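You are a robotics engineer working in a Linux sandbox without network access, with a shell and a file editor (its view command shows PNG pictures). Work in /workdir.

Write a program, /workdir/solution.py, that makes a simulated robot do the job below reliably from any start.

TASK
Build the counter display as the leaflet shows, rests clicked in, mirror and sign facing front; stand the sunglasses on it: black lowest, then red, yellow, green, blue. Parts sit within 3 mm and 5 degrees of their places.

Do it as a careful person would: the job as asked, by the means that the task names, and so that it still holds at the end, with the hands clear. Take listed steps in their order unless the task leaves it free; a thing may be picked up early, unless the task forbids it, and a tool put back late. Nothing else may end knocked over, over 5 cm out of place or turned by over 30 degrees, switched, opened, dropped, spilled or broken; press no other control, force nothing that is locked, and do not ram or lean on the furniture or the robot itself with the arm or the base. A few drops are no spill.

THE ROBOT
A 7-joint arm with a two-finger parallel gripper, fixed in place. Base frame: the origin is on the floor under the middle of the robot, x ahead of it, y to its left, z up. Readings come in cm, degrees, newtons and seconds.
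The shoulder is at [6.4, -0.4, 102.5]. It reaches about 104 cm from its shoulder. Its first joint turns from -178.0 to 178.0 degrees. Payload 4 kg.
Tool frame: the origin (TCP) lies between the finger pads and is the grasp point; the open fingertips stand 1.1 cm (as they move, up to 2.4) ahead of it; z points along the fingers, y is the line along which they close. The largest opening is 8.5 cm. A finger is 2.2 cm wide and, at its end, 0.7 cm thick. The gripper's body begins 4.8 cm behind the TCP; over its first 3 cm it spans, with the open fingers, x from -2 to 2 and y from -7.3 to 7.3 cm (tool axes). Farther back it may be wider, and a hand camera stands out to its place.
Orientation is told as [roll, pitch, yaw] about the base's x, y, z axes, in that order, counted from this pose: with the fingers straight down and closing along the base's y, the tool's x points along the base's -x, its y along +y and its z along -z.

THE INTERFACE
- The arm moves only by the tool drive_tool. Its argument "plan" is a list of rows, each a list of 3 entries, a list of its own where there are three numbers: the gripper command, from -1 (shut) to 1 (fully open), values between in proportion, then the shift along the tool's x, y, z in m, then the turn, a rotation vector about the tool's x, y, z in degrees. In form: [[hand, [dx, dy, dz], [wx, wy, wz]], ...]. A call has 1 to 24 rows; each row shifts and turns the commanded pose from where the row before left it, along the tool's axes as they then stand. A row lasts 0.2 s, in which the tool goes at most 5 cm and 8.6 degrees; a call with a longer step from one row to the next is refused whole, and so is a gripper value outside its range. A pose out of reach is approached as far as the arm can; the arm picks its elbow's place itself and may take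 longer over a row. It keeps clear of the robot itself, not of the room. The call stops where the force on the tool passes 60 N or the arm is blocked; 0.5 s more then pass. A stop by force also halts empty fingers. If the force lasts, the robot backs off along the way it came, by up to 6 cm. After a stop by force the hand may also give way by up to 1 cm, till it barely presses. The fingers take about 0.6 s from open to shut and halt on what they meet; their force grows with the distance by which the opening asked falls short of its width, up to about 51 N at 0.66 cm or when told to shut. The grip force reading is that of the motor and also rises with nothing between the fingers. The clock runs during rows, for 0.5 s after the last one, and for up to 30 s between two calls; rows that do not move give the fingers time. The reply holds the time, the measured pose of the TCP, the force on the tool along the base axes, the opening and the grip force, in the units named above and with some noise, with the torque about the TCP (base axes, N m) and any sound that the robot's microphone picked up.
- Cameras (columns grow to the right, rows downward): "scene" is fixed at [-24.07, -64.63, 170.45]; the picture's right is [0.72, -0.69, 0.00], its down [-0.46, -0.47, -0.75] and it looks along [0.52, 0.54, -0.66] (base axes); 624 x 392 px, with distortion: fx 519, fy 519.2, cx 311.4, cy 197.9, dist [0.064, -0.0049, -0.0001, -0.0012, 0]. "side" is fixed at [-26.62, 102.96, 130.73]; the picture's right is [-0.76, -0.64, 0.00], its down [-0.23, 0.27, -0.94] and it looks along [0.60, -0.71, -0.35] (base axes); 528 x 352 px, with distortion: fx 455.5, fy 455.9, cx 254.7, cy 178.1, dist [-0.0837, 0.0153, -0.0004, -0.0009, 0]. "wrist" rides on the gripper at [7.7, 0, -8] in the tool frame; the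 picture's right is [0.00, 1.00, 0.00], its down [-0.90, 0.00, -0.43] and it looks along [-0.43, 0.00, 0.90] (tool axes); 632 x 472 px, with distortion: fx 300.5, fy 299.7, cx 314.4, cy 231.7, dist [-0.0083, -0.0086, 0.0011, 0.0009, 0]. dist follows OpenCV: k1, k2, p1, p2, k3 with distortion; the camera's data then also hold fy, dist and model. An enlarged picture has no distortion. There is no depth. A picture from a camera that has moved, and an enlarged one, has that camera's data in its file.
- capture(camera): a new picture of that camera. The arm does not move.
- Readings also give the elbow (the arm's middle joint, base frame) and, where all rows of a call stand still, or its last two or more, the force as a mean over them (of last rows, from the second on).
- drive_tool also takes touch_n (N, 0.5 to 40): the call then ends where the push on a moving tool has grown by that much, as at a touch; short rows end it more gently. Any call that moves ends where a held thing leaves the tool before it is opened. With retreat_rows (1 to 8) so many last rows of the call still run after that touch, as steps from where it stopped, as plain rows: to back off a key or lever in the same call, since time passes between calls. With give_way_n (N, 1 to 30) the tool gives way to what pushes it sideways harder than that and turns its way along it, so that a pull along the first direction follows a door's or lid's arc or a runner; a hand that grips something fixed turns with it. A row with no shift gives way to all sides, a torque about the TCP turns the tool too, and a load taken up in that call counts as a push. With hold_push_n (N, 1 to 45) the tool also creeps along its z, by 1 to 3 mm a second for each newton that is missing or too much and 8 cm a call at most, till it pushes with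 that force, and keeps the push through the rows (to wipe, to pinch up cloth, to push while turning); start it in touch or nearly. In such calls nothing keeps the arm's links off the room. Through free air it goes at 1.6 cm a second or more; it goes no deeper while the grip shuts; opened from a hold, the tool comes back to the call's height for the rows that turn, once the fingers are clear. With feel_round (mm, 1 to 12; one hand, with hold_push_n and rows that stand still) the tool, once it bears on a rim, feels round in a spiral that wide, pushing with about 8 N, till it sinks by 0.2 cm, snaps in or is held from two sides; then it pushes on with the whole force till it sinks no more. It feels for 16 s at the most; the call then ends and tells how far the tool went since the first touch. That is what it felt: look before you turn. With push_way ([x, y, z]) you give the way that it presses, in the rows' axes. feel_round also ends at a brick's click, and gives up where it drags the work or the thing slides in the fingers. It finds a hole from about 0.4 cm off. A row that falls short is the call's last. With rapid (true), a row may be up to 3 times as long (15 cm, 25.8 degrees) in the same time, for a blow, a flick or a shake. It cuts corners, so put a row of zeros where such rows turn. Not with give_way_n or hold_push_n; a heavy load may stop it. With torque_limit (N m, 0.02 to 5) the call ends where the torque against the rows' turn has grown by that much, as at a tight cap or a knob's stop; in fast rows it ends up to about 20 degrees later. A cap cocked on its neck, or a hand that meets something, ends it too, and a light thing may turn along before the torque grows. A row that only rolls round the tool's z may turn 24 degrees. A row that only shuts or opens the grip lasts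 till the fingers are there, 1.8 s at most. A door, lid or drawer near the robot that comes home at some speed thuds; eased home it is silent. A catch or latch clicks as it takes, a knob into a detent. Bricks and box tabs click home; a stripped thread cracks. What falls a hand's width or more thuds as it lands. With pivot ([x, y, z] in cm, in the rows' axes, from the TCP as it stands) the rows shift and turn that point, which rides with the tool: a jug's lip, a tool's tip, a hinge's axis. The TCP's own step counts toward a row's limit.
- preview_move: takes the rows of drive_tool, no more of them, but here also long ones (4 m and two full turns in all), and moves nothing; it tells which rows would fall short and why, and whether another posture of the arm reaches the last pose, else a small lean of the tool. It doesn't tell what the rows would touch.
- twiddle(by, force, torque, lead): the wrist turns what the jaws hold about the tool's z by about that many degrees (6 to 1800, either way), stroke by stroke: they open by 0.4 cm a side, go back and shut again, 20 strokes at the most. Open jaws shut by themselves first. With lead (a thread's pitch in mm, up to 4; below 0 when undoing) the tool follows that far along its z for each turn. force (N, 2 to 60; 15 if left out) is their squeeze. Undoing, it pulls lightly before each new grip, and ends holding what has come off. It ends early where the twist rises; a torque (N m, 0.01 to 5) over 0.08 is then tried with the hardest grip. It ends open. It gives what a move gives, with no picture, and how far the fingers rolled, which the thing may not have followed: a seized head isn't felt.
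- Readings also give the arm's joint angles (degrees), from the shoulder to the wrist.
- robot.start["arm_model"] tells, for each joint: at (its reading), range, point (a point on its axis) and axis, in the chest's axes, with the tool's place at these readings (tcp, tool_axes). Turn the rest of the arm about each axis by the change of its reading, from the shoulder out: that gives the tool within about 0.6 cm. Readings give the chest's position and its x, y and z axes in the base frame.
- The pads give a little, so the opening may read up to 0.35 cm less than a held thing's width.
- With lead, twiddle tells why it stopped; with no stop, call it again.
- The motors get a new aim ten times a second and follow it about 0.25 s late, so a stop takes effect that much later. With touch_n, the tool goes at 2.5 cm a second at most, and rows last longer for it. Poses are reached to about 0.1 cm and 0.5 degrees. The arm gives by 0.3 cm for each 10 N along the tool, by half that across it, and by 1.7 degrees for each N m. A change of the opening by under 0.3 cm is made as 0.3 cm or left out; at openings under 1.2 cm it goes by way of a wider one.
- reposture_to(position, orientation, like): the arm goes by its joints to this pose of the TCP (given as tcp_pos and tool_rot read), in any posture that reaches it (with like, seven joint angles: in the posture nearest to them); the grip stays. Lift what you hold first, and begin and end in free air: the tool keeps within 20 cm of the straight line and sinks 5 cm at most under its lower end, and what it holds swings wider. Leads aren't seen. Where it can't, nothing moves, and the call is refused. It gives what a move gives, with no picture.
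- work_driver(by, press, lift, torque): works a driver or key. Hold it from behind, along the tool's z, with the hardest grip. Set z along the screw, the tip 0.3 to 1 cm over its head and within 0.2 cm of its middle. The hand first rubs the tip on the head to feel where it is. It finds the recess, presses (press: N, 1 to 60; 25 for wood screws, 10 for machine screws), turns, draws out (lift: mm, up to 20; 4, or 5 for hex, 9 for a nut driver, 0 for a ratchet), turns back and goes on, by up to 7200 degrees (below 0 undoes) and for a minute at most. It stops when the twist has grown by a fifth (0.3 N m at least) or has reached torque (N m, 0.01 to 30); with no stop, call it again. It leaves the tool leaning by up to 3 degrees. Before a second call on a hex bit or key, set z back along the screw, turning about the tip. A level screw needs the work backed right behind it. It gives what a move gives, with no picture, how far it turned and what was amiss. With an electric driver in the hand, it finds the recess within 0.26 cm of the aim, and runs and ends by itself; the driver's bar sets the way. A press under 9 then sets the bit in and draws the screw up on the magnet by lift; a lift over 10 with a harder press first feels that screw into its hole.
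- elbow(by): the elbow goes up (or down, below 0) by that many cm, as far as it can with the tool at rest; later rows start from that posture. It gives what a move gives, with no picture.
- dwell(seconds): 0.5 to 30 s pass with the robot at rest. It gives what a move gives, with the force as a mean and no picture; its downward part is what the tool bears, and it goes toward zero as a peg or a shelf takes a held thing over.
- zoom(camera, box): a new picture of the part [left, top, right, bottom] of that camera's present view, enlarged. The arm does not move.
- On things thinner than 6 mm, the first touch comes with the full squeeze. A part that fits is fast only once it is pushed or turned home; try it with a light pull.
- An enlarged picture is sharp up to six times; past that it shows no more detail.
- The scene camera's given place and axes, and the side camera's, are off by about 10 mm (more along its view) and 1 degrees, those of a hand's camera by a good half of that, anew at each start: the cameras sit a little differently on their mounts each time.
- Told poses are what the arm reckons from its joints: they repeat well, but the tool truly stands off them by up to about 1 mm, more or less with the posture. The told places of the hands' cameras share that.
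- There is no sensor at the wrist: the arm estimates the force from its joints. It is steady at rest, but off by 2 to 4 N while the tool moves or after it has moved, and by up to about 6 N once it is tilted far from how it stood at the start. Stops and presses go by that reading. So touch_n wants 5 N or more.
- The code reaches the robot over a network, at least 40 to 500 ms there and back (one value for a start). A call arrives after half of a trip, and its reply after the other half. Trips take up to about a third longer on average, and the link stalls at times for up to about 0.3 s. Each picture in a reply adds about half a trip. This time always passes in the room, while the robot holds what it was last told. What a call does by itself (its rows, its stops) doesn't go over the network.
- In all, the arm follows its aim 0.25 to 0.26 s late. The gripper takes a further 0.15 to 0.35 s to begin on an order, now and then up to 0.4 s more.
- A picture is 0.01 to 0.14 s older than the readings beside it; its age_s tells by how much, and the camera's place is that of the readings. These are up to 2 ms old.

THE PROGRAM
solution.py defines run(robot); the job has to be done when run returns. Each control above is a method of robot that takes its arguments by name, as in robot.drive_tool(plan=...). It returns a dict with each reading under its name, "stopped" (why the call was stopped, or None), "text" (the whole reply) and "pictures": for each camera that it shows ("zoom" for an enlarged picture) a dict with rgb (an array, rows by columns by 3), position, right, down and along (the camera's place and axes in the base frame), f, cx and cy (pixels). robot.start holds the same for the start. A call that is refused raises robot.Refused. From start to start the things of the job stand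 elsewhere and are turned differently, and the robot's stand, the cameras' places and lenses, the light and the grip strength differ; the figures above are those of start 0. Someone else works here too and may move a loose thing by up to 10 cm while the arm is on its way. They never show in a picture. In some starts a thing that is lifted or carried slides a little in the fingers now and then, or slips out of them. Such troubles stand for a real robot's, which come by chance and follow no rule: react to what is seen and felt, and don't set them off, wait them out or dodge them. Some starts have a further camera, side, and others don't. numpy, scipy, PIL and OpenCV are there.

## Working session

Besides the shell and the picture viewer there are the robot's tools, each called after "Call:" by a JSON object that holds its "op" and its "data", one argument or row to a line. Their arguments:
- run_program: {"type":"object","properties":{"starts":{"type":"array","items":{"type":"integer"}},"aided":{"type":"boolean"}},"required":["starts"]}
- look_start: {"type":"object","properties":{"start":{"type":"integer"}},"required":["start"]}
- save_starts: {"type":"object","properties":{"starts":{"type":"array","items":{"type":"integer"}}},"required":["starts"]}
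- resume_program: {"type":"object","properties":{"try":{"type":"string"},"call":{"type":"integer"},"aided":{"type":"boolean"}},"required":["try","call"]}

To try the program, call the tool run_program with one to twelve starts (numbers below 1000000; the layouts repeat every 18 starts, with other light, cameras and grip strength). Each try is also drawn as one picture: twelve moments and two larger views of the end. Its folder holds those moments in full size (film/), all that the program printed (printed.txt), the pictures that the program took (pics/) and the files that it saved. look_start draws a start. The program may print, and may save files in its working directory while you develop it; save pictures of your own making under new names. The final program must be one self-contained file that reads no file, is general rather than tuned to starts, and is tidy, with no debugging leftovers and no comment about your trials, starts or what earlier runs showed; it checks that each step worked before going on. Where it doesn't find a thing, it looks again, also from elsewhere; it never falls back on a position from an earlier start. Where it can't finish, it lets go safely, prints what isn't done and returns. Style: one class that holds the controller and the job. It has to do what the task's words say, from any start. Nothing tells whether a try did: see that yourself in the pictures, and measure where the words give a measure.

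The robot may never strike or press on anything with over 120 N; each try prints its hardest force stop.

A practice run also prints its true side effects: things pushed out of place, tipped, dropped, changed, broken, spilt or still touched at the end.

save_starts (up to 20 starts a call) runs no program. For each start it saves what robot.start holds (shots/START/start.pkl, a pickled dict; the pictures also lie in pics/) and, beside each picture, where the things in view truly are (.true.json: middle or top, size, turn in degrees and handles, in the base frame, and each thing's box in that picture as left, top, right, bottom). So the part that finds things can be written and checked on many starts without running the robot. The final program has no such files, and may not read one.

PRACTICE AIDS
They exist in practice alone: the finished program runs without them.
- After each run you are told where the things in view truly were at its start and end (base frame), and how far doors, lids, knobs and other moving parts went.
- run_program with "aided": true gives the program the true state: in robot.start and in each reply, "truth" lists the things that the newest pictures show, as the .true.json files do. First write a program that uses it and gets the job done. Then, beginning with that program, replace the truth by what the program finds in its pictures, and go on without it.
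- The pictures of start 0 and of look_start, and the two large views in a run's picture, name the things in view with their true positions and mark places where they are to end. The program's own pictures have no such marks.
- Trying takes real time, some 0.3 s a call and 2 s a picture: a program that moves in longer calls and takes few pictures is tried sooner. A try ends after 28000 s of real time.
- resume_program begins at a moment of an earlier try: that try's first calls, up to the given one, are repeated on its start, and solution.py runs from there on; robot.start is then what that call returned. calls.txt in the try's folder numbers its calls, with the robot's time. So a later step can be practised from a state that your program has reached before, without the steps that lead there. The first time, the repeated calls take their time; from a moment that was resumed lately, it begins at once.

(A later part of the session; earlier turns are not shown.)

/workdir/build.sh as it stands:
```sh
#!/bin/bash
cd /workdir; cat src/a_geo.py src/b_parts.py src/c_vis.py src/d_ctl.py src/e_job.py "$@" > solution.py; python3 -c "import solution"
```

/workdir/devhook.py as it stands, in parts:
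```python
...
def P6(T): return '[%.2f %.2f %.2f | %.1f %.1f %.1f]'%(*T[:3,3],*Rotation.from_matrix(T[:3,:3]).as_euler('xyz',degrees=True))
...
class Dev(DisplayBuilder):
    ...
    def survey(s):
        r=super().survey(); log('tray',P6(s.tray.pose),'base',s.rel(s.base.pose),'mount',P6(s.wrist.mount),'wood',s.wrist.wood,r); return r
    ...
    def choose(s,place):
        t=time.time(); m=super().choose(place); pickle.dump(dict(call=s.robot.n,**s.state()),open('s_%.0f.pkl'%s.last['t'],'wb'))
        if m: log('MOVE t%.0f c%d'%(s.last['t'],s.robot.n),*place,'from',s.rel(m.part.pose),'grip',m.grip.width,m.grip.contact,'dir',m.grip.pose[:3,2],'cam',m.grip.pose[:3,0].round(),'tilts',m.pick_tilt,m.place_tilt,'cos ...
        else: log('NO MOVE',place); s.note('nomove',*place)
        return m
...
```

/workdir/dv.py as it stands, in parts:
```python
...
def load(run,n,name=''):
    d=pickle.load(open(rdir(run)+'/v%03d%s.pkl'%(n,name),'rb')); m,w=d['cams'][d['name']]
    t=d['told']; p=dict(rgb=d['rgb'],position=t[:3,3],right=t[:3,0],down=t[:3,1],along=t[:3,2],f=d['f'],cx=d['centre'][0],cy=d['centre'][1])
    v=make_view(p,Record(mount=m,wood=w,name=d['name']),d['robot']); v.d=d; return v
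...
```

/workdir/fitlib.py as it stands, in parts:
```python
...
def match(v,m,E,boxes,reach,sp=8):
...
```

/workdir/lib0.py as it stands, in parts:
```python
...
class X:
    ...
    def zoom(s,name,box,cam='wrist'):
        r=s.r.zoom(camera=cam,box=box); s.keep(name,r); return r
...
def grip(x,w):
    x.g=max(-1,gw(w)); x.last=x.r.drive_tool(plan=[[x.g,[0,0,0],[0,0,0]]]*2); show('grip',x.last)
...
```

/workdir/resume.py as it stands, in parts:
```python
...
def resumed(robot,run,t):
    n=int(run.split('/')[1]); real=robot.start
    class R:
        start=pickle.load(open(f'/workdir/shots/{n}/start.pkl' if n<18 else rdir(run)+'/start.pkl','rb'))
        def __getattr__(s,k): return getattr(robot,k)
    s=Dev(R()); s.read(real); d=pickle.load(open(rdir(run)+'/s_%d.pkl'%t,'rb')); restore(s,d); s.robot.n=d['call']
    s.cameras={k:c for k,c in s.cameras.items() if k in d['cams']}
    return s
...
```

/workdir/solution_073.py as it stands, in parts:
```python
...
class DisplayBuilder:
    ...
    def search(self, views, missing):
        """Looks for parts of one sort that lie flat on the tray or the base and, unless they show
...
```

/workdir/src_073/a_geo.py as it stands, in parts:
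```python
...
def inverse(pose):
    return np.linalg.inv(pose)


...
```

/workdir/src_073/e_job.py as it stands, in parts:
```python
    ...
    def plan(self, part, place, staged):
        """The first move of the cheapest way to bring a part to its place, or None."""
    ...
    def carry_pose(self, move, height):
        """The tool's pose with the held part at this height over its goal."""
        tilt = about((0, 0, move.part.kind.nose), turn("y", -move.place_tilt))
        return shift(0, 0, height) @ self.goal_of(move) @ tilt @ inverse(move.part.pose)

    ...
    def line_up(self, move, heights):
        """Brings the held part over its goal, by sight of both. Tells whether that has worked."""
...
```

View /workdir/sheet108.png

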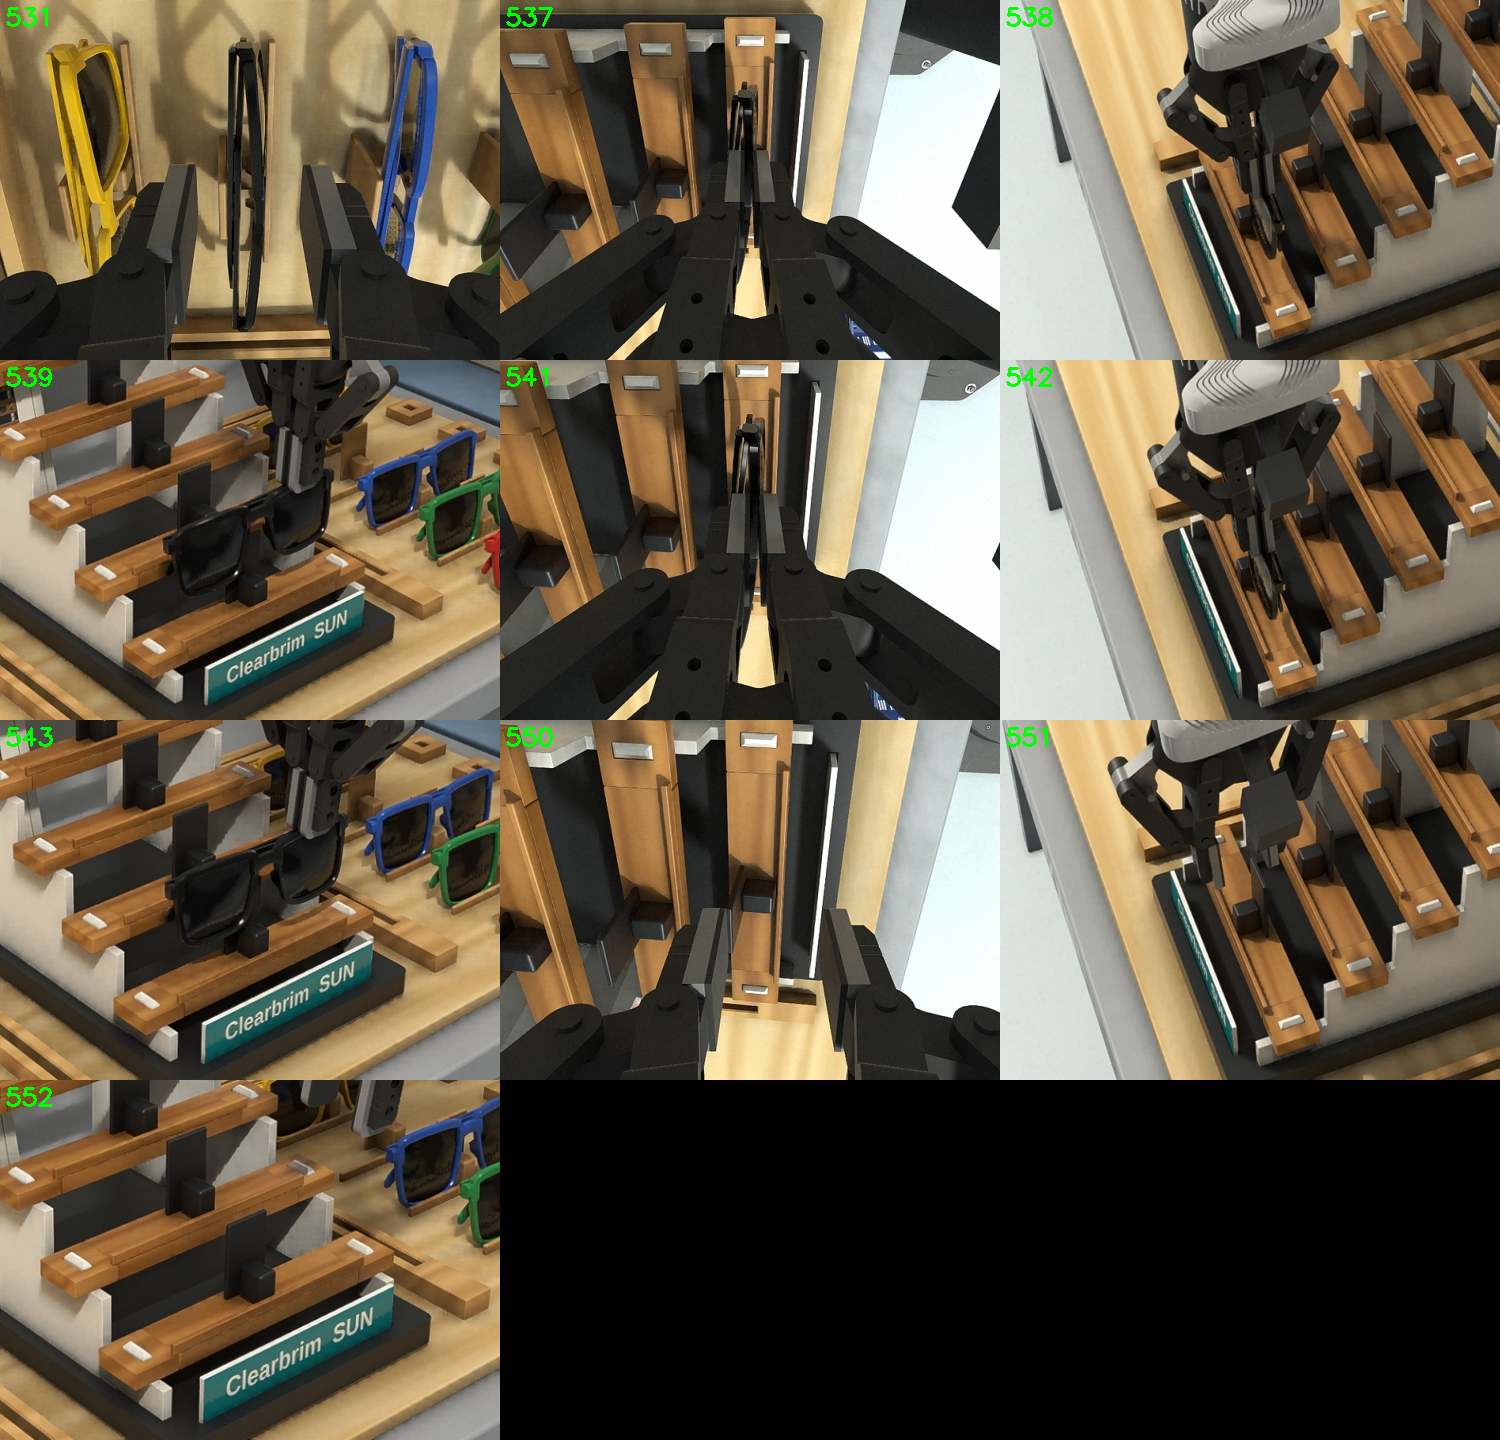

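```bash
cd /workdir && ls runs/073_start108/film; cat > solution.py <<'EOF'
import cv2, numpy as np
def show(r,label):
    print(label,r['tcp_pos'],r['tool_rot'],'w',r['width'],'F',r['force'],[l[:200] for l in r.get('text','').split('\n') if l.startswith(('stopp','out','heard','fel'))])
def pics(robot,label):
    ims=[]
    for c,b in (('wrist',[150,100,480,346]),('side',[190,150,330,243]),('scene',[230,130,400,237])):
        r=robot.zoom(camera=c,box=b)
        ims.append(cv2.resize(r['pictures']['zoom']['rgb'][:,:,::-1],(500,350)))
    print([ (t['centre'],t['yaw'],t['tilt']) for t in r.get('truth',[]) if 'black' in t['name']])
    return np.hstack(ims)
def run(robot):
    show(robot.start,'start')
    rows=[pics(robot,'a')]
    cv2.imwrite('sheet.png',np.vstack(rows))
EOF
```

```text
00_0s.png
01_50s.png
02_109s.png
03_140s.png
04_196s.png
05_278s.png
06_388s.png
07_532s.png
08_735s.png
09_867s.png
10_1030s.png
11_1193s.png
```

Call:
{"op": "resume_program", "data": {
  "try": "073_start108",
  "call": 501,
  "aided": true
}}

```text
start 108: the program ran to its end; ended at 735 s after 3 calls; force stops 0; side effects: cd pair black is still touched; picture: runs/074_start108/film.png
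truly, at the start (base frame, cm): stepped side middle [50.1, 21.2, 84.3], turned -90.0 degrees; stepped side middle [50.1, -6.2, 84.3], turned -90.0 degrees; display shelf middle [34.8, 35.5, 75.6], turned -90.0 degrees; black display sunglasses middle [53.1, -17.7, 77.3], turned -90.0 degrees; display shelf middle [40.8, 35.5, 75.6], turned -90.0 degrees; red display sunglasses middle [35.1, -17.7, 77.3], turned -90.0 degrees; display shelf middle [46.8, 35.5, 75.6], turned -90.0 degrees; yellow display sunglasses middle [59.1, -17.7, 77.3], turned -90.0 degrees; display shelf middle [52.8, 35.5, 75.6], turned -90.0 degrees; green display sunglasses middle [41.1, -17.7, 77.3], turned -90.0 degrees; display shelf middle [58.8, 35.5, 75.6], turned -90.0 degrees; blue display sunglasses middle [47.1, -17.7, 77.3], turned -90.0 degrees; display mirror middle [64.8, -21.0, 80.5], turned -90.0 degrees; name sign middle [64.8, 35.5, 76.7], turned -90.0 degrees; nose rest middle [35.3, -30.5, 77.6], turned -90.0 degrees; nose rest middle [41.3, -30.5, 77.6], turned -90.0 degrees
truly, at the end (base frame, cm): stepped side middle [51.2, 15.7, 84.7], turned -90.0 degrees; stepped side middle [51.2, -0.7, 84.7], turned -90.0 degrees; display shelf middle [50.3, 7.5, 84.4], turned -90.0 degrees; black display sunglasses middle [40.6, 7.2, 81.9], turned -91.0 degrees; display shelf middle [59.9, 7.5, 90.0], turned -90.0 degrees; red display sunglasses middle [35.2, -17.7, 77.3], turned -90.0 degrees; display shelf middle [40.7, 7.5, 78.9], turned -90.0 degrees; yellow display sunglasses middle [59.2, -17.7, 77.3], turned -90.0 degrees; display shelf middle [55.0, 7.5, 87.2], turned -90.0 degrees; green display sunglasses middle [41.2, -17.7, 77.3], turned -90.0 degrees; display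 shelf middle [45.5, 7.6, 81.6], turned -90.0 degrees; blue display sunglasses middle [47.2, -17.7, 77.3], turned -90.0 degrees; display mirror middle [63.2, 7.5, 95.8], turned -90.0 degrees; name sign middle [37.1, 7.5, 77.1], turned -90.0 degrees; nose rest middle [40.6, 7.5, 80.8], turned -90.0 degrees; nose rest middle [45.4, 7.6, 83.6], turned -90.0 degrees
start [39.22, 3.32, 85.63] [-5.6, -5.0, 91.7] w 0.48 F [0.3, -1.9, 3.0] ['stopped in row 4: it sank and bears again, or is held from two sides; the commanded pose is now the measured one']
[([40.6, 7.2, 81.9], -91.0, 24)]
```

View /workdir/runs/074_start108/sheet.png

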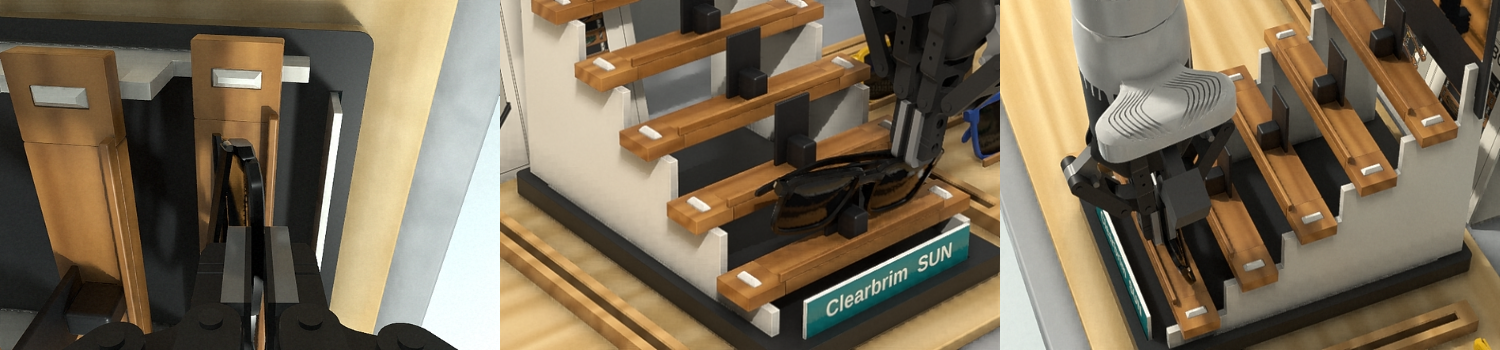

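```bash
cd /workdir && cp solution_073.py solution.py; grep -h "   held" runs/0{42,47,53,54,67,71}_start*/log.txt | wc -l; python3 - <<'EOF'
import glob,re
for f in sorted(glob.glob('runs/0[4-7]*_start*/log.txt')):
    if f[5:8] not in ('042','047','053','054','067','071'): continue
    mv=None;w0=None;w=None
    for l in open(f):
        if l.startswith('MOVE'): mv=l.split()[1:5]; gw=l.split('grip')[1].split()[0]
        if 'picked' in l: w0=l.split()[3]
        if re.match(r'   v\d',l): w=l.split()[-1]
        if l.startswith('   held'):
            v=[float(x) for x in re.search(r'\[(.*?)\]',l).group(1).replace('|','').split()]
            if max(map(abs,v[:3]))>0.55 or max(map(abs,v[3:]))>5 or l.split()[1]=='False' or abs(float(w)-float(w0))>0.2: print(f[5:-8],mv,gw[:4],w0,w,l.strip()[:90])
EOF
```

```text
1556
042_start37 ['t155', 'c45', 'side', '0'] 6.8 6.8 6.8 held True 0.41/0.26 0.66/0.51 492  [0.12 -0.72 -0.30 | -2.3 -0.5 0.3]
042_start42 ['t556', 'c361', 'sign', '0'] 0.3 0.27 0.27 held True 0.61/0.23 0.78/0.68 279  [0.10 -0.31 -0.15 | -6.8 -0.3 -0.1]
042_start43 ['t1089', 'c546', 'glasses', '0'] 1.3 1.27 1.27 held True 0.49/0.30 0.59/0.41 645  [0.10 -0.32 -0.46 | -5.8 -0.3 -0.4]
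042_start47 ['t671', 'c276', 'shelf', '4'] 3.0 1.91 0.0 held False 0.05/0.01 0.06/0.01 497 HUNT 0.10/0.05 [0.00 0.00 -0.00 | 0.0 0.0 0.0]
067_start81 ['t676', 'c437', 'glasses', '0'] 1.3 1.32 1.28 held True 0.49/0.30 0.55/0.35 597  [0.23 -0.09 -0.13 | -5.5 -1.9 0.1]
071_start101 ['t130', 'c49', 'side', '1'] 0.6 0.59 0.59 held True 0.37/0.12 0.46/0.24 559  [-0.13 -0.01 -0.81 | -0.6 0.4 -0.3]
071_start101 ['t130', 'c49', 'side', '1'] 0.6 0.59 0.63 held True 0.46/0.25 0.77/0.70 553  [-0.02 -0.09 -1.25 | -0.6 0.2 0.3]
071_start92 ['t126', 'c51', 'side', '1'] 0.6 0.6 0.6 held True 0.53/0.25 0.75/0.68 563  [0.09 -0.06 -0.69 | -0.0 -1.2 -0.1]grep: runs/047_start*/log.txt: No such file or directory
grep: runs/053_start*/log.txt: No such file or directory
```

```bash
cd /workdir; cat > e1.py <<'EOF'

@guarded
def run(robot):
    s=Dev(robot); s.survey(); s.choose(('side',0))
EOF
./build.sh devhook.py resume.py e1.py; rm -f log.txt moves.txt; grep "MOVE.*glasses" runs/071_start90/log.txt | cut -c1-150; cat src/c_vis.py
```

```text
MOVE t554 c394 glasses 0 from [2.69 -25.22 -0.02 | -0.1 4.1 -0.3] grip 1.3 [ 0.25 -3.6   3.75] dir [ 0.  0. -1.] cam [-0. -1.  0.] tilts 2 3 cost 0.0 
MOVE t585 c417 glasses 1 from [-15.23 -25.20 0.04 | 0.1 3.0 -0.1] grip 1.3 [ 0.25 -3.6   3.75] dir [ 0.  0. -1.] cam [-0. -1.  0.] tilts 2 3 cost 0.0 
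MOVE t617 c443 glasses 2 from [8.71 -25.24 0.02 | 0.0 3.5 -0.1] grip 1.3 [ 0.25 -3.6   3.75] dir [ 0.  0. -1.] cam [-0. -1.  0.] tilts 2 3 cost 0.0 
MOVE t650 c469 glasses 3 from [-9.35 -25.22 0.02 | 0.1 4.4 -0.2] grip 1.3 [ 0.25 -3.6   3.75] dir [ 0.  0. -1.] cam [-0. -1.  0.] tilts 2 3 cost 0.0 
MOVE t683 c493 glasses 4 from [-3.29 -25.20 -0.02 | 0.0 3.5 -0.3] grip 0.4 [-0.23  3.    4.52] dir [ 0.  0. -1.] cam [-0. -1.  0.] tilts 2 7 cost 10.2


# ---------------------------------------------------------------------------- vision

CELL = 0.25
COARSE = 4
FLAT_PLAY = (0.6, 0.6, 0.08, 0.3, 0.3, 8)
CORNERS = np.array(list(itertools.product((-1, 1), (-1, 1), (-1, 1), [1])))
INNER = np.array(list(itertools.product((-0.6, 0, 0.6), repeat=3)))
RIMS = np.linspace(*box_edges(-1, 1, -1, 1, -1, 1).swapaxes(0, 1), 9).reshape(-1, 3)


def camera_pose(picture):
    axes = np.array([picture["right"], picture["down"], picture["along"]]).T
    pose = shift(*picture["position"])
    pose[:3, :3] = Rotation.from_matrix(axes).as_matrix()
    return pose


def make_view(picture, camera, robot):
    """A pinhole picture, ready for measuring, with the boxes of the robot that may be in it."""
    told = camera_pose(picture)
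    smooth = cv2.GaussianBlur(picture["rgb"].astype(np.float32), (0, 0), 0.8)
    lines = cv2.blur(smooth, (1, 5))
    grain = np.median(np.linalg.norm(lines[:, 2:] - lines[:, :-2], axis=2)) / 2
    return Record(rgb=picture["rgb"], smooth=smooth, grain=grain, told=told, pose=told @ camera.mount,
                  f=picture["f"], centre=np.array([picture["cx"], picture["cy"]]), robot=robot, camera=camera,
                  heed=np.ones(smooth.shape[:2], np.float32))


def tones(rgb):
    """Brightness, redness and yellowness as logarithms. Shadows hardly change the last two, and
    highlights on wood hardly change the redness."""
    red, green, blue = np.moveaxis(np.log(rgb + 6), -1, 0)
    return np.stack([(red + green + blue) / 3, red - 1.5 * green + 0.5 * blue, green - blue], -1)


def likeness(rgb, tint, wood):
    """How well colours match a tint, from 0 to 1."""
    relative = tones(rgb) - wood
    inside = [np.minimum(relative - span[0::2], span[1::2] - relative) / (0.3, 0.04, 0.1) for span in tint]
    return np.clip(np.min(inside, -1).max(0) + 0.5, 0, 1)


def project(view, points):
    """Pixels and depths of points."""
    local = (points - view.pose[:3, 3]) @ view.pose[:3, :3]
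    depth = np.maximum(local[..., 2], 0.1)
    return local[..., :2] / depth[..., None] * view.f + view.centre, depth


def in_picture(view, pixels, border=3):
    size = np.array(view.rgb.shape[1::-1])
    return ((pixels > border) & (pixels < size - 1 - border)).all(-1)


def sample(image, pixels):
    return cv2.remap(image, pixels.astype(np.float32), None, cv2.INTER_LINEAR,
                     borderMode=cv2.BORDER_REPLICATE)


def visible(view, points, solids):
    pixels, depth = project(view, points)
    seen = in_picture(view, pixels) & (depth > 3)
    seen[seen] = ~hidden(view.pose[:3, 3], points[seen], np.concatenate([solids, view.robot]))
    return seen


def edge_samples(view, shape, pose, solids, spacing=6):
    """Points on the visible edges of a shape, in its frame, with their edges' directions."""
    ends, depth = project(view, apply(pose, shape.edges))
    length = np.linalg.norm(ends[:, 1] - ends[:, 0], axis=1)
    counts = np.where((length > 5) & (depth > 1).any(1), np.clip(length / spacing, 1, 250), 0)
    counts = counts.astype(int)
    edge = np.repeat(np.arange(len(counts)), counts)
    share = (np.arange(len(edge)) - np.repeat(np.cumsum(counts) - counts, counts) + 0.5)
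    way = shape.edges[edge, 1] - shape.edges[edge, 0]
    points = shape.edges[edge, 0] + way * (share / counts[edge])[:, None]
    seen = visible(view, apply(pose, points), solids)
    return points[seen], way[seen] / np.linalg.norm(way[seen], axis=1, keepdims=True)


def unexplained(view, things, solids):
    """The view, with little heed paid to the edges that belong to these things."""
    heed = view.heed.copy()
    for thing in things:
        points = edge_samples(view, thing.shape, thing.pose, solids, 3)[0]
        for pixel, depth in zip(*project(view, apply(thing.pose, points))):
            cv2.circle(heed, pixel.round().astype(int).tolist(), int(0.08 * view.f / depth + 1.5), 0.05, -1)
    return altered(view, heed=heed)


def edge_candidates(view, shape, pose, solids, reach):
    """For points on a shape's edges, the picture's edges within reach that border on its tint."""
    points, ways = edge_samples(view, shape, pose, solids)
    if not len(points):
        return None
    pixels, depth = project(view, apply(pose, points))
    along = project(view, apply(pose, points + 0.01 * ways))[0] - pixels
    along /= np.maximum(np.linalg.norm(along, axis=1, keepdims=True), 1e-9)
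    across = along[:, ::-1] * (-1, 1)
    span = int(np.clip(reach * view.f / np.median(depth), 3, 70)) + 3
    steps = np.arange(-span, span + 1)
    line = pixels[:, None] + steps[:, None] * across[:, None]
    profile = sum(sample(view.smooth, line + offset * along[:, None])
                  for offset in (-2.4, -1.2, 0, 1.2, 2.4)) / 5
    slope = np.linalg.norm(profile[:, 3:-1] - profile[:, 1:-3], axis=2) / 2
    before, here, after = slope[:, :-2], slope[:, 1:-1], slope[:, 2:]
    contrast = (here - 2 * view.grain) / (profile[:, 3:-3].mean(2) + 25)
    peak = (here > before) & (here >= after) & (contrast > 0.008)
    offsets = steps[3:-3] + 0.5 * (before - after) / np.minimum(before - 2 * here + after, -1e-9)
    strength = np.where(peak, np.clip(contrast / 0.08, 0.05, 1) ** 0.7, 0) * sample(view.heed, line[:, 3:-3])
    if view.camera.wood is not None:
        match = likeness(profile, shape.tint, view.camera.wood)
        left, right = np.maximum(match[:, :-6], match[:, 1:-5]), np.maximum(match[:, 5:-1], match[:, 6:])
        eye, aside = view.pose[:3, 3], across @ view.pose[:3, :2].T * (2 * depth / view.f)[:, None]
        body = [hidden(eye, 2 * (apply(pose, points) + way) - eye, pose @ shape.solids, 0)[:, None]
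                for way in (-aside, aside)]
        outline = np.where(body[0], left * (1 - 0.75 * right), right * (1 - 0.75 * left))
        strength *= 0.04 + 0.96 * np.where(body[0] == body[1], np.maximum(left, right), outline)
    return Record(view=view, points=points, pixels=pixels, across=across, strength=strength,
                  offsets=np.where(peak, offsets, 0), scale=depth / view.f)


def edge_pull(found, pose, blur):
    """Normal equations for a small move of the shape (first six) and of the camera (last six),
    and for each edge point how well an edge of the picture bears it out."""
    view = found.view
    world = apply(pose, found.points)
    pixels, depth = project(view, world)
    miss = found.offsets - ((pixels - found.pixels) * found.across).sum(1)[:, None]
    sigma = np.maximum(blur / found.scale, 0.9)[:, None]
    share = found.strength * np.exp(-0.5 * (miss / sigma) ** 2)
    share /= share.sum(1, keepdims=True) + 0.12
    weight = share.sum(1)
    normal = np.c_[found.across, -((pixels - view.centre) * found.across).sum(1) / view.f]
    own = normal @ view.pose[:3, :3].T @ pose[:3, :3]
    local = (world - view.pose[:3, 3]) @ view.pose[:3, :3]
    slopes = np.c_[own, np.cross(found.points, own), -normal, -np.cross(local, normal)]
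    trust = 0.15 / (0.05 ** 2 + found.scale ** 2 + blur ** 2)
    pull = (share * miss).sum(1) * depth / view.f
    return slopes.T @ (slopes * (weight * trust)[:, None]), slopes.T @ (pull * trust), weight, own


def twist(vector):
    return shift(*vector[:3]) @ spin(vector[3:])


def untwist(pose):
    return np.r_[pose[:3, 3], rotation_vector(pose)]


def stiffness(play, frame=np.eye(4)):
    """The information matrix of a guess that may be off by so many cm and degrees, along and
    about the axes of a frame that is given in the guess's own."""
    back = inverse(frame)
    change = np.kron(np.eye(2), back[:3, :3])
    change[:3, 3:] = np.cross(back[:3, 3], back[:3, :3].T).T
    return change.T @ np.diag(1 / np.r_[play[:3], np.radians(play[3:])] ** 2) @ change


def level_stiffness(play, shape, pose):
    """The same, with the play counted along level axes through the middle of the shape."""
    middle = apply(pose, shape.edges.reshape(-1, 3)).mean(0)
    return stiffness(play, inverse(pose) @ shift(*middle))


def gather(views, shapes, pose, solids, reach):
    solids = np.concatenate([solids] + [pose @ shape.solids for shape in shapes])
    found = [edge_candidates(view, shape, pose, solids, reach) for view in views for shape in shapes]
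    return [item for item in found if item]


def fit(views, shapes, guess, prior, solids, reach=0.4):
    """The pose near the guess at which the shapes' edges lie on those of the pictures, with the
    share of visible edge that was found and the number of visible edge points."""
    pose = guess
    for distance in (reach, min(reach, max(reach / 2.5, 0.2)), 0.1):
        found = gather(views, shapes, pose, solids, distance)
        if not found:
            return Record(pose=guess, support=0.0, weakest=0.0, count=0)
        for blur in np.geomspace(distance / 2, distance / 5, 6):
            pulls = [edge_pull(item, pose, blur) for item in found]
            information = prior + sum(pull[0][:6, :6] for pull in pulls)
            push = sum(pull[1][:6] for pull in pulls) - prior @ untwist(inverse(guess) @ pose)
            pose = pose @ twist(np.linalg.solve(information, push))
    weights, normals = (np.concatenate([pull[index] for pull in pulls]) for index in (2, 3))
    normals /= np.linalg.norm(normals, axis=1, keepdims=True)
    weakest = eigvalsh(normals.T * weights @ normals + 2 * weights.mean() * np.eye(3),
                       normals.T @ normals + 2 * np.eye(3))[0]
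    return Record(pose=pose, support=weights.mean(), weakest=weakest, count=len(weights))


def best_of(finds):
    return max(finds, key=lambda found: found.support + found.weakest)


def evidence(found):
    """Ranks fits that show different edges of a shape: each edge point counts for or against."""
    return (found.support + found.weakest / 2 - 0.4) * found.count


def hunt(views, shape, pose, prior, solids, tries=30):
    """The best of many fits that begin anywhere within the prior's play round a pose."""
    draws = np.random.default_rng(0).multivariate_normal(np.zeros(6), np.linalg.inv(prior), tries)
    return best_of(fit(views, [shape], pose @ twist(draw), prior, solids, 0.8) for draw in draws)


def calibrate(views, shapes, guess, solids, mount, reaches, rise):
    """Finds the camera's true seat on the hand, and the pose of level shapes whose height is
    known to within rise, from several views."""
    pose, pulls = guess, []
    prior = np.diag(1 / np.r_[5, 5, rise, np.radians([0.01, 0.01, 5]), [0.4] * 3, np.radians([0.6] * 3)] ** 2)
    for distance in reaches:
        for view in views:
            view.pose = view.told @ mount
        found = gather(views, shapes, pose, solids, distance)
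        for blur in np.geomspace(distance / 2, distance / 5, 6):
            pulls = [edge_pull(item, pose, blur) for item in found]
            offset = np.r_[untwist(inverse(guess) @ pose), untwist(mount)]
            step = np.linalg.solve(prior + sum(pull[0] for pull in pulls),
                                   sum(pull[1] for pull in pulls) - prior @ offset)
            pose, mount = pose @ twist(step[:6]), mount @ twist(step[6:])
            for view in views:
                view.pose = view.told @ mount
    return pose, mount, np.concatenate([pull[2] for pull in pulls] + [[0]]).mean()


def on_plane(view, pixels, height):
    """Where the rays through these pixels meet the level plane at this height."""
    rays = np.c_[(pixels - view.centre) / view.f, np.ones(len(pixels))] @ view.pose[:3, :3].T
    eye = view.pose[:3, 3]
    return eye + rays * ((height - eye[2]) / np.minimum(rays[:, 2], -0.05))[:, None]


def uncovered(view, solids):
    """A mask of the pixels that neither the solids nor the robot cover."""
    free = np.ones(view.rgb.shape[:2], np.uint8)
    for corners in np.concatenate([solids, view.robot])[:, :3] @ CORNERS.T:
        outline, distance = project(view, corners.T)
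        if distance.min() > 1:
            cv2.fillConvexPoly(free, cv2.convexHull(outline.round().astype(np.int32)), 0)
    return free


def base_guesses(view):
    """Poses of the dark, colourless rectangles in a view that have the base's proportions."""
    bright, _, yellow = np.moveaxis(tones(cv2.GaussianBlur(view.smooth, (0, 0), 1.5)), -1, 0)
    free = cv2.erode(uncovered(view, view.robot), np.ones((9, 9), np.uint8))
    eye, guesses = view.pose[:3, 3], []
    for darker, paler in itertools.product((0.35, 0.6, 0.85, 1.1), (0.12, 0.25)):
        mask = (bright < np.percentile(bright, 70) - darker) & (yellow < np.percentile(yellow, 90) - paler)
        mask = cv2.morphologyEx(mask * free, cv2.MORPH_OPEN, np.ones((9, 9), np.uint8))
        for contour in cv2.findContours(mask, cv2.RETR_EXTERNAL, cv2.CHAIN_APPROX_NONE)[0]:
            pixels = contour[:, 0].astype(float)
            if cv2.contourArea(contour) < 3000 or not in_picture(view, pixels).all():
                continue
            flat = on_plane(view, pixels, eye[2] - 50)[:, :2].astype(np.float32)
            middle, size, angle = cv2.minAreaRect(flat)
            if not 1.35 < max(size) / min(size) < 1.75 or cv2.contourArea(flat) < 0.8 * np.prod(size):
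                continue
            angle = (angle + (90 if size[0] < size[1] else 0) + 90) % 180 - 90
            centre = eye + (np.r_[middle, eye[2] - 50] - eye) * np.sqrt(29 * 19 / np.prod(size))
            guesses.append(shift(*centre) @ turn("z", angle) @ inverse(BASE_SEAT))
    return guesses


def plan_view(views, frame, height, tint, solids):
    """A map of how well the level plane at this height in the frame matches the tint, leaving out
    what the solids hide or cover. Gives the map, the weights and the place of each cell."""
    cells = np.stack(np.meshgrid(np.arange(-24, 22, CELL), np.arange(-50, 50, CELL), [height],
                                 indexing="ij"), -1)[:, :, 0]
    total, weight = np.zeros((2,) + cells.shape[:2], np.float32)
    for view in views:
        pixels, depth = project(view, apply(frame, cells))
        seen = sample(uncovered(view, solids), pixels) * in_picture(view, pixels) * (view.f / depth) ** 2
        total += seen * likeness(sample(view.smooth, pixels), tint, view.camera.wood)
        weight += seen
    return total / np.maximum(weight, 1e-6), weight > 0, cells


def flat_guesses(views, frame, shape, stance, solids, limit):
    """Poses at which a part that lies on the frame's floor in this stance would fill a patch of its tint."""
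    corners = (stance @ shape.solids)[:, :3] @ CORNERS.T
    match, seen, cells = plan_view(views, frame, 0.55 * corners[:, 2].max(), shape.body, solids)
    match = np.where(seen, match, 0.25).astype(np.float32)
    radius = np.linalg.norm(corners[:, :2], axis=1).max()
    half = int(radius / CELL) + 4
    best, angles = np.zeros_like(match), np.zeros_like(match)
    for angle in np.linspace(0, 360, 4 * int(2.5 * radius + 2), endpoint=False):
        inside = np.zeros((2 * half + 1,) * 2, np.uint8)
        for box in turn("z", angle)[:2, :3] @ corners:
            outline = (16 * (box.T[:, ::-1] / CELL + half)).astype(np.int32)
            cv2.fillConvexPoly(inside, cv2.convexHull(outline), 1, shift=4)
        ring = cv2.dilate(inside, np.ones((5, 5), np.uint8)) - inside
        score = cv2.filter2D(match, -1, inside / inside.sum() - 0.6 * ring / ring.sum())
        angles[score > best] = angle
        best = np.maximum(best, score)
    best[(np.abs(cells[..., 0] + 1.5) > 18.5) | (np.abs(cells[..., 1]) > 43)] = 0
    top = (best == cv2.dilate(best, np.ones((9, 9), np.uint8))) & (best > 0.3)
    peaks = sorted(zip(*np.nonzero(top)), key=lambda cell: -best[cell])[:limit]
    return [frame @ shift(*cells[cell][:2], 0) @ turn("z", angles[cell] + flip) @ stance
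            for cell in peaks for flip in (0, 180)]


def colours_at(view, points):
    return sample(view.smooth, project(view, points)[0][None])[0] if len(points) else np.zeros((0, 3))


def tint_at(view, points, tint):
    return likeness(colours_at(view, points), tint, view.camera.wood)


def agreement(view, pans, things, solids_without):
    """For each small turn of the camera, how well the things show their tints where they should."""
    scores = np.zeros(len(pans))
    for thing in things:
        points = np.concatenate([apply(thing.pose @ box, RIMS) for box in grown(thing.shape.solids, -0.3)])
        points = points[visible(view, points, solids_without(thing))]
        if len(points) > 20:
            local = apply(inverse(view.pose), points)
            turned = apply(view.pose, (local @ np.array(pans)[:, :3, :3]).reshape(-1, 3))
            pixels = project(view, turned)[0].reshape(len(pans), -1, 2)
            scores += likeness(sample(view.smooth, pixels), thing.shape.tint, view.camera.wood).mean(1)
    return scores


def surplus(view, tint, solids, breadth):
    """For a coarse grid of pixels: how much better they match the tint than their surroundings of
    this breadth and the known solid behind them do, and the depth of that solid."""
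    match = likeness(view.smooth[::COARSE, ::COARSE], tint, view.camera.wood)
    pixels = COARSE * np.indices(match.shape).reshape(2, -1).T[:, ::-1]
    ends = apply(view.pose, np.c_[(pixels - view.centre) / view.f, np.ones(len(pixels))])
    depths = np.array([first_hit(view.pose[:3, 3], ends, solid[None]) for solid in [*solids, *view.robot]])
    owner, depth = depths.argmin(0).reshape(match.shape), depths.min(0).reshape(match.shape)
    span = int(breadth * view.f / np.median(depth[np.isfinite(depth)]) / COARSE)
    broad = cv2.morphologyEx(match, cv2.MORPH_OPEN, np.ones((span, span), np.uint8))
    gain = np.zeros_like(match)
    for index in np.unique(owner[np.isfinite(depth)]):
        own = (owner == index) & np.isfinite(depth)
        gain[own] = match[own] - np.maximum(broad[own], max(match[own].mean(), 0.5))
    return np.dstack([gain, np.minimum(depth, 1e3)]).astype(np.float32)


def skin_of(shape, count, random):
    """Points spread evenly over a shape's faces, with the faces' normals."""
    faces = [(box, axis, side) for box in shape.solids for axis in range(3) for side in (-1, 1)]
    areas = np.array([abs(np.linalg.det(box)) / np.linalg.norm(box[:3, axis]) for box, axis, _ in faces])
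    points, normals = [], []
    for index in np.searchsorted(np.cumsum(areas) / areas.sum(), (np.arange(count) + 0.5) / count):
        box, axis, side = faces[index]
        points.append(apply(box, np.insert(random.uniform(-1, 1, 2), axis, side)))
        normals.append(side * box[:3, axis] / np.linalg.norm(box[:3, axis]))
    return np.array(points), np.array(normals)


def loose_guesses(views, frame, shape, solids):
    """Poses, at any height and slant, at which a shape would best cover a patch of its tint that
    the known solids don't account for. Random first guesses are improved by random steps."""
    def gains(view, known, points):
        pixels, depth = project(view, points)
        gain, behind = np.moveaxis(sample(known, pixels / COARSE), -1, 0)
        return gain * (depth < behind + 0.3) * in_picture(view, pixels)

    def scores(poses):
        axes = poses[:, :3, :3].swapaxes(1, 2)
        points, facing, total = skin @ axes + poses[:, None, :3, 3], normals @ axes, 0
        for view, known in zip(views, maps):
            rays = view.pose[:3, 3] - points
            area = np.maximum((rays * facing).sum(-1), 0) / np.linalg.norm(rays, axis=-1)
            total += (area * gains(view, known, points)).sum(1)
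        return total

    def placed(places, turns):
        poses = np.tile(np.eye(4), (len(places), 1, 1))
        poses[:, :3, 3], poses[:, :3, :3] = places, Rotation.from_rotvec(turns).as_matrix()
        return poses

    random = np.random.default_rng(0)
    skin, normals = skin_of(shape, 120, random)
    breadth = max(6, 1.35 * np.median(np.ptp(skin, axis=0)))
    maps = [surplus(view, shape.body, solids, breadth) for view in views]
    if len(shape.body) > len(shape.tint):
        for view, known in zip(views, maps):
            known[..., 0] += 3 * np.maximum(surplus(view, shape.tint, solids, breadth)[..., 0], 0)
    middle = (skin.min(0) + skin.max(0)) / 2
    skin -= middle
    spots = apply(frame, random.uniform((-20, -44, 0), (18, 44, 22), (1000, 400, 3)))
    merit = sum(gains(view, known, spots) for view, known in zip(views, maps))
    spots = spots.reshape(-1, 3)[np.argsort(-merit.ravel())[:500]].repeat(16, 0)
    poses = placed(spots, Rotation.random(len(spots), 0).as_rotvec())
    arms = np.sqrt(skin.var(0).sum() - skin.var(0))
    for size, kept in zip(np.geomspace(1.0, 0.1, 24), np.geomspace(80, 12, 24).astype(int)):
        poses = poses[np.argsort(-scores(poses))[:kept]]
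        steps = random.normal(0, size, (kept * 30, 6)) * (random.random((kept * 30, 6)) < 0.5)
        steps[::30] = 0
        trials = poses.repeat(30, 0) @ placed(steps[:, :3], steps[:, 3:] / arms)
        poses = trials[30 * np.arange(kept) + scores(trials).reshape(kept, 30).argmax(1)]
    distinct = []
    for pose in poses[np.argsort(-scores(poses))]:
        if not any(alike(pose, other, 1, 20) for other in distinct):
            distinct.append(pose)
    return [pose @ shift(*-middle) for pose in distinct[:4]]


def flipped(shape, pose):
    """A pose, and those in which the shape is turned over about one of its axes."""
    return [pose] + [pose @ about(shape.pivot, turn(axis, 180)) for axis in "zyx"]


def filling(views, shape, pose, solids):
    """How well the pictures show the shape's tint where its body would be."""
    points = np.concatenate([apply(pose @ box, INNER) for box in shape.solids])
    bulk = np.repeat(np.abs(np.linalg.det(shape.solids)), len(INNER))
    total = weight = 0.0
    for view in views:
        seen = visible(view, points, solids)
        total += tint_at(view, points[seen], shape.body) @ bulk[seen]
        weight += bulk[seen].sum()
    return total / max(weight, 1e-9)
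```

Call:
{"op": "run_program", "data": {
  "starts": [108],
  "aided": true
}}

```text
start 108: the program ran to its end; ended at 84 s after 24 calls; force stops 0; side effects: none; picture: runs/075_start108/film.png
truly, at the start (base frame, cm): stepped side middle [50.1, 21.2, 84.3], turned -90.0 degrees; stepped side middle [50.1, -6.2, 84.3], turned -90.0 degrees; display shelf middle [34.8, 35.5, 75.6], turned -90.0 degrees; black display sunglasses middle [53.1, -17.7, 77.3], turned -90.0 degrees; display shelf middle [40.8, 35.5, 75.6], turned -90.0 degrees; red display sunglasses middle [35.1, -17.7, 77.3], turned -90.0 degrees; display shelf middle [46.8, 35.5, 75.6], turned -90.0 degrees; yellow display sunglasses middle [59.1, -17.7, 77.3], turned -90.0 degrees; display shelf middle [52.8, 35.5, 75.6], turned -90.0 degrees; green display sunglasses middle [41.1, -17.7, 77.3], turned -90.0 degrees; display shelf middle [58.8, 35.5, 75.6], turned -90.0 degrees; blue display sunglasses middle [47.1, -17.7, 77.3], turned -90.0 degrees; display mirror middle [64.8, -21.0, 80.5], turned -90.0 degrees; name sign middle [64.8, 35.5, 76.7], turned -90.0 degrees; nose rest middle [35.3, -30.5, 77.6], turned -90.0 degrees; nose rest middle [41.3, -30.5, 77.6], turned -90.0 degrees
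truly, at the end (base frame, cm): stepped side middle [50.1, 21.2, 84.3], turned -90.0 degrees; stepped side middle [50.1, -6.2, 84.3], turned -90.0 degrees; display shelf middle [34.8, 35.5, 75.6], turned -90.0 degrees; black display sunglasses middle [53.1, -17.7, 77.3], turned -90.0 degrees; display shelf middle [40.8, 35.5, 75.6], turned -90.0 degrees; red display sunglasses middle [35.1, -17.7, 77.3], turned -90.0 degrees; display shelf middle [46.8, 35.5, 75.6], turned -90.0 degrees; yellow display sunglasses middle [59.1, -17.7, 77.3], turned -90.0 degrees; display shelf middle [52.8, 35.5, 75.6], turned -90.0 degrees; green display sunglasses middle [41.1, -17.7, 77.3], turned -90.0 degrees; display shelf middle [58.8, 35.5, 75.6], turned -90.0 degrees; blue display sunglasses middle [47.1, -17.7, 77.3], turned -90.0 degrees; display mirror middle [64.8, -21.0, 80.5], turned -90.0 degrees; name sign middle [64.8, 35.5, 76.7], turned -90.0 degrees; nose rest middle [35.3, -30.5, 77.6], turned -90.0 degrees; nose rest middle [41.3, -30.5, 77.6], turned -90.0 degrees
notes  real 97
```

```bash
cd /workdir && ls runs/075_start108/s_*; cat dv.py; python3 - <<'EOF'
import pickle,glob,numpy as np
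a=pickle.load(open(glob.glob('runs/075_start108/s_*')[0],'rb')); b=pickle.load(open('runs/071_start90/s_554.pkl','rb'))
M=a['base']@np.linalg.inv(b['base']); print(M.round(3))
a['parts']=[(n,c,M@p,pl,h) for n,c,p,pl,h in b['parts']]; a['clicked']=b['clicked']; a['opening']=0.0; a['call']=491
pickle.dump(a,open('runs/075_start108/s_721.pkl','wb'))
EOF
cat > e1.py <<'EOF'

@guarded
def run(robot):
    s=resumed(robot,'075/108',721)
    part=[p for p in s.parts if p.colour=='black'][0]
    move=s.plan(part,('glasses',0),False); move.origin=part.pose
    s.held,part.pose=part,inverse(move.grip.pose)
    print(s.width,P6(s.tool),P6(s.carry_pose(move,4.1)))
    s.line_up(move,(2.2,0.6)); print(s.width,P6(s.tool))
EOF
./build.sh devhook.py resume.py e1.py; rm -f log.txt moves.txt
```

```text
runs/075_start108/s_83.pkl
"""dev helpers"""
import pickle,sys,json,glob
exec(''.join(open('/workdir/src/'+f).read() for f in ('a_geo.py','b_parts.py','c_vis.py','d_ctl.py','e_job.py')))
np.set_printoptions(precision=2,suppress=True,linewidth=170)
MODELS={k:v.shape for k,v in KINDS.items()}
MID=[(50.1,7.5),(55,12.5),(50,2.5),(60,17.5),(50,12.5),(60,12.5),(60,22.5),(45,17.5),(60,7.5),(60,12.5),(55,12.5),(50,2.5),(50,2.5),(65,7.5),(50,12.5),(55,12.5),(60,12.5),(60,17.5)]
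def P6(T): return '[%.2f %.2f %.2f | %.1f %.1f %.1f]'%(*T[:3,3],*Rotation.from_matrix(T[:3,:3]).as_euler('xyz',degrees=True))
def sheet(ims,cols,scale=1,out='/workdir/v/a.png'):
    ims=[cv2.resize(i,(int(632*scale),int(472*scale)),interpolation=cv2.INTER_AREA) for i in ims]
    ims+=[ims[0]*0]*(-len(ims)%cols)
    cv2.imwrite(out,np.vstack([np.hstack(ims[i:i+cols]) for i in range(0,len(ims),cols)]))
def rdir(run): return glob.glob('/workdir/runs/%s'%run.replace('/','_start'))[0]
def restore(s,d):
    s.tray.pose,s.base.pose,s.room,s.opening=d['tray'],d['base'],d['room'],d['opening']
    for c in [s.wrist,*s.cameras.values()]:
        if c.name in d['cams']: c.mount,c.wood=d['cams'][c.name]
    s.built={}; s.held=None
    pool,s.parts=s.parts,[]
    for (n,c,pose,place,h),k in zip(d['parts'],d['clicked']):
        p=[q for q in pool if (q.name,q.colour)==(n,c) and all(q is not o for o in s.parts)][0]; s.parts.append(p)
        p.pose,p.place,p.clicked=pose,place,k
        if place: s.built[place]=p
        p.handled=pose is None
        if h: s.held=p; p.pose=inverse(d['tool'])@pose
    return s
def builder(run,d):
    n=int(run.split('/')[1]); f=f'/workdir/shots/{n}/start.pkl'
    s=DisplayBuilder(Record(start=pickle.load(open(f if glob.glob(f) else '/workdir/shots/0/start.pkl','rb')))); s.tool=s.aim=d['tool']; s.width=d['width']
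    return restore(s,d)
def load(run,n,name=''):
    d=pickle.load(open(rdir(run)+'/v%03d%s.pkl'%(n,name),'rb')); m,w=d['cams'][d['name']]
    t=d['told']; p=dict(rgb=d['rgb'],position=t[:3,3],right=t[:3,0],down=t[:3,1],along=t[:3,2],f=d['f'],cx=d['centre'][0],cy=d['centre'][1])
    v=make_view(p,Record(mount=m,wood=w,name=d['name']),d['robot']); v.d=d; return v
def state(run,t): return builder(run,pickle.load(open(rdir(run)+'/s_%d.pkl'%t,'rb')))
def draw(v,s,things=None,im=None,col=(255,0,255)):
    im=v.rgb[:,:,::-1].copy() if im is None else im
    for t in things or s.things(s.tray):
        P,_=edge_samples(v,t.shape,s.pose_of(t),s.solids(),4)
        for q in project(v,apply(s.pose_of(t),P))[0]: cv2.circle(im,tuple(int(round(a*16)) for a in q),9,col,-1,cv2.LINE_AA,4)
    return im
def show(items,cols=3,scale=.75,over=False):
    ims=[]
    for run,n,name in items:
        v=load(run,n,name); im=draw(v,builder(run,v.d)) if over else v.rgb[:,:,::-1].copy()
        cv2.putText(im,'%s %d%s'%(run,n,name),(5,22),0,.7,(0,255,0),2); ims.append(im)
    sheet(ims,cols,scale)
def nominal(n):
    s=DisplayBuilder(Record(start=pickle.load(open(f'/workdir/shots/{n}/start.pkl','rb'))))
    K=shift(MID[n][0]+.25,MID[n][1],74.92); s.set_kit(K,K)
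    for p,i in zip([p for p in s.parts if p.name=='glasses'],(3,0,4,1,2)): p.pose=K@p.kind.homes[i]
    for i,p in enumerate(p for p in s.parts if p.name=='shelf'): p.pose=K@shift(-15.5+6*i,28,0)
    return s
def weights(v,s,p,pose):
    im=cv2.resize(v.rgb[:,:,::-1].copy(),None,fx=1,fy=1)
    for it in gather([v],[p.shape],pose,s.solids(p),.1):
        for q,w in zip(it.pixels,edge_pull(it,pose,.02)[2]): cv2.circle(im,tuple(int(round(a*16)) for a in q),20,(0,int(255*w),int(255*(1-w))),-1,cv2.LINE_AA,4)
    return im
[[ 1.     0.001  0.     0.048]
 [-0.001  1.     0.    -0.222]
 [ 0.     0.     1.    -0.074]
 [ 0.     0.     0.     1.   ]]
```

Call:
{"op": "resume_program", "data": {
  "try": "073_start108",
  "call": 491,
  "aided": true
}}

```text
start 108: the program ran to its end; ended at 728 s after 8 calls; force stops 0; side effects: cd pair black is still touched; picture: runs/076_start108/film.png
truly, at the start (base frame, cm): stepped side middle [50.1, 21.2, 84.3], turned -90.0 degrees; stepped side middle [50.1, -6.2, 84.3], turned -90.0 degrees; display shelf middle [34.8, 35.5, 75.6], turned -90.0 degrees; black display sunglasses middle [53.1, -17.7, 77.3], turned -90.0 degrees; display shelf middle [40.8, 35.5, 75.6], turned -90.0 degrees; red display sunglasses middle [35.1, -17.7, 77.3], turned -90.0 degrees; display shelf middle [46.8, 35.5, 75.6], turned -90.0 degrees; yellow display sunglasses middle [59.1, -17.7, 77.3], turned -90.0 degrees; display shelf middle [52.8, 35.5, 75.6], turned -90.0 degrees; green display sunglasses middle [41.1, -17.7, 77.3], turned -90.0 degrees; display shelf middle [58.8, 35.5, 75.6], turned -90.0 degrees; blue display sunglasses middle [47.1, -17.7, 77.3], turned -90.0 degrees; display mirror middle [64.8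, -21.0, 80.5], turned -90.0 degrees; name sign middle [64.8, 35.5, 76.7], turned -90.0 degrees; nose rest middle [35.3, -30.5, 77.6], turned -90.0 degrees; nose rest middle [41.3, -30.5, 77.6], turned -90.0 degrees
truly, at the end (base frame, cm): stepped side middle [51.2, 15.7, 84.7], turned -90.0 degrees; stepped side middle [51.2, -0.7, 84.7], turned -90.0 degrees; display shelf middle [50.2, 7.5, 84.4], turned -90.0 degrees; black display sunglasses middle [40.9, 7.1, 82.2], turned -94.0 degrees; display shelf middle [59.8, 7.5, 90.0], turned -90.0 degrees; red display sunglasses middle [35.2, -17.7, 77.3], turned -90.0 degrees; display shelf middle [40.6, 7.5, 78.9], turned -90.0 degrees; yellow display sunglasses middle [59.2, -17.7, 77.3], turned -90.0 degrees; display shelf middle [55.0, 7.5, 87.2], turned -90.0 degrees; green display sunglasses middle [41.2, -17.7, 77.3], turned -90.0 degrees; display shelf middle [45.4, 7.6, 81.6], turned -90.0 degrees; blue display sunglasses middle [47.2, -17.7, 77.3], turned -90.0 degrees; display mirror middle [63.2, 7.5, 95.8], turned -90.0 degrees; name sign middle [37.1, 7.5, 77.1], turned -90.0 degrees; nose rest middle [40.5, 7.5, 80.8], turned -90.0 degrees; nose rest middle [45.3, 7.6, 83.6], turned -90.0 degrees
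0.43 [40.28 3.91 88.28 | -177.0 0.2 -90.4] [40.09 3.85 88.15 | -176.9 0.0 -90.0]
0.43 [40.18 3.81 86.77 | -176.6 0.2 -90.2]
notes  real 22
```

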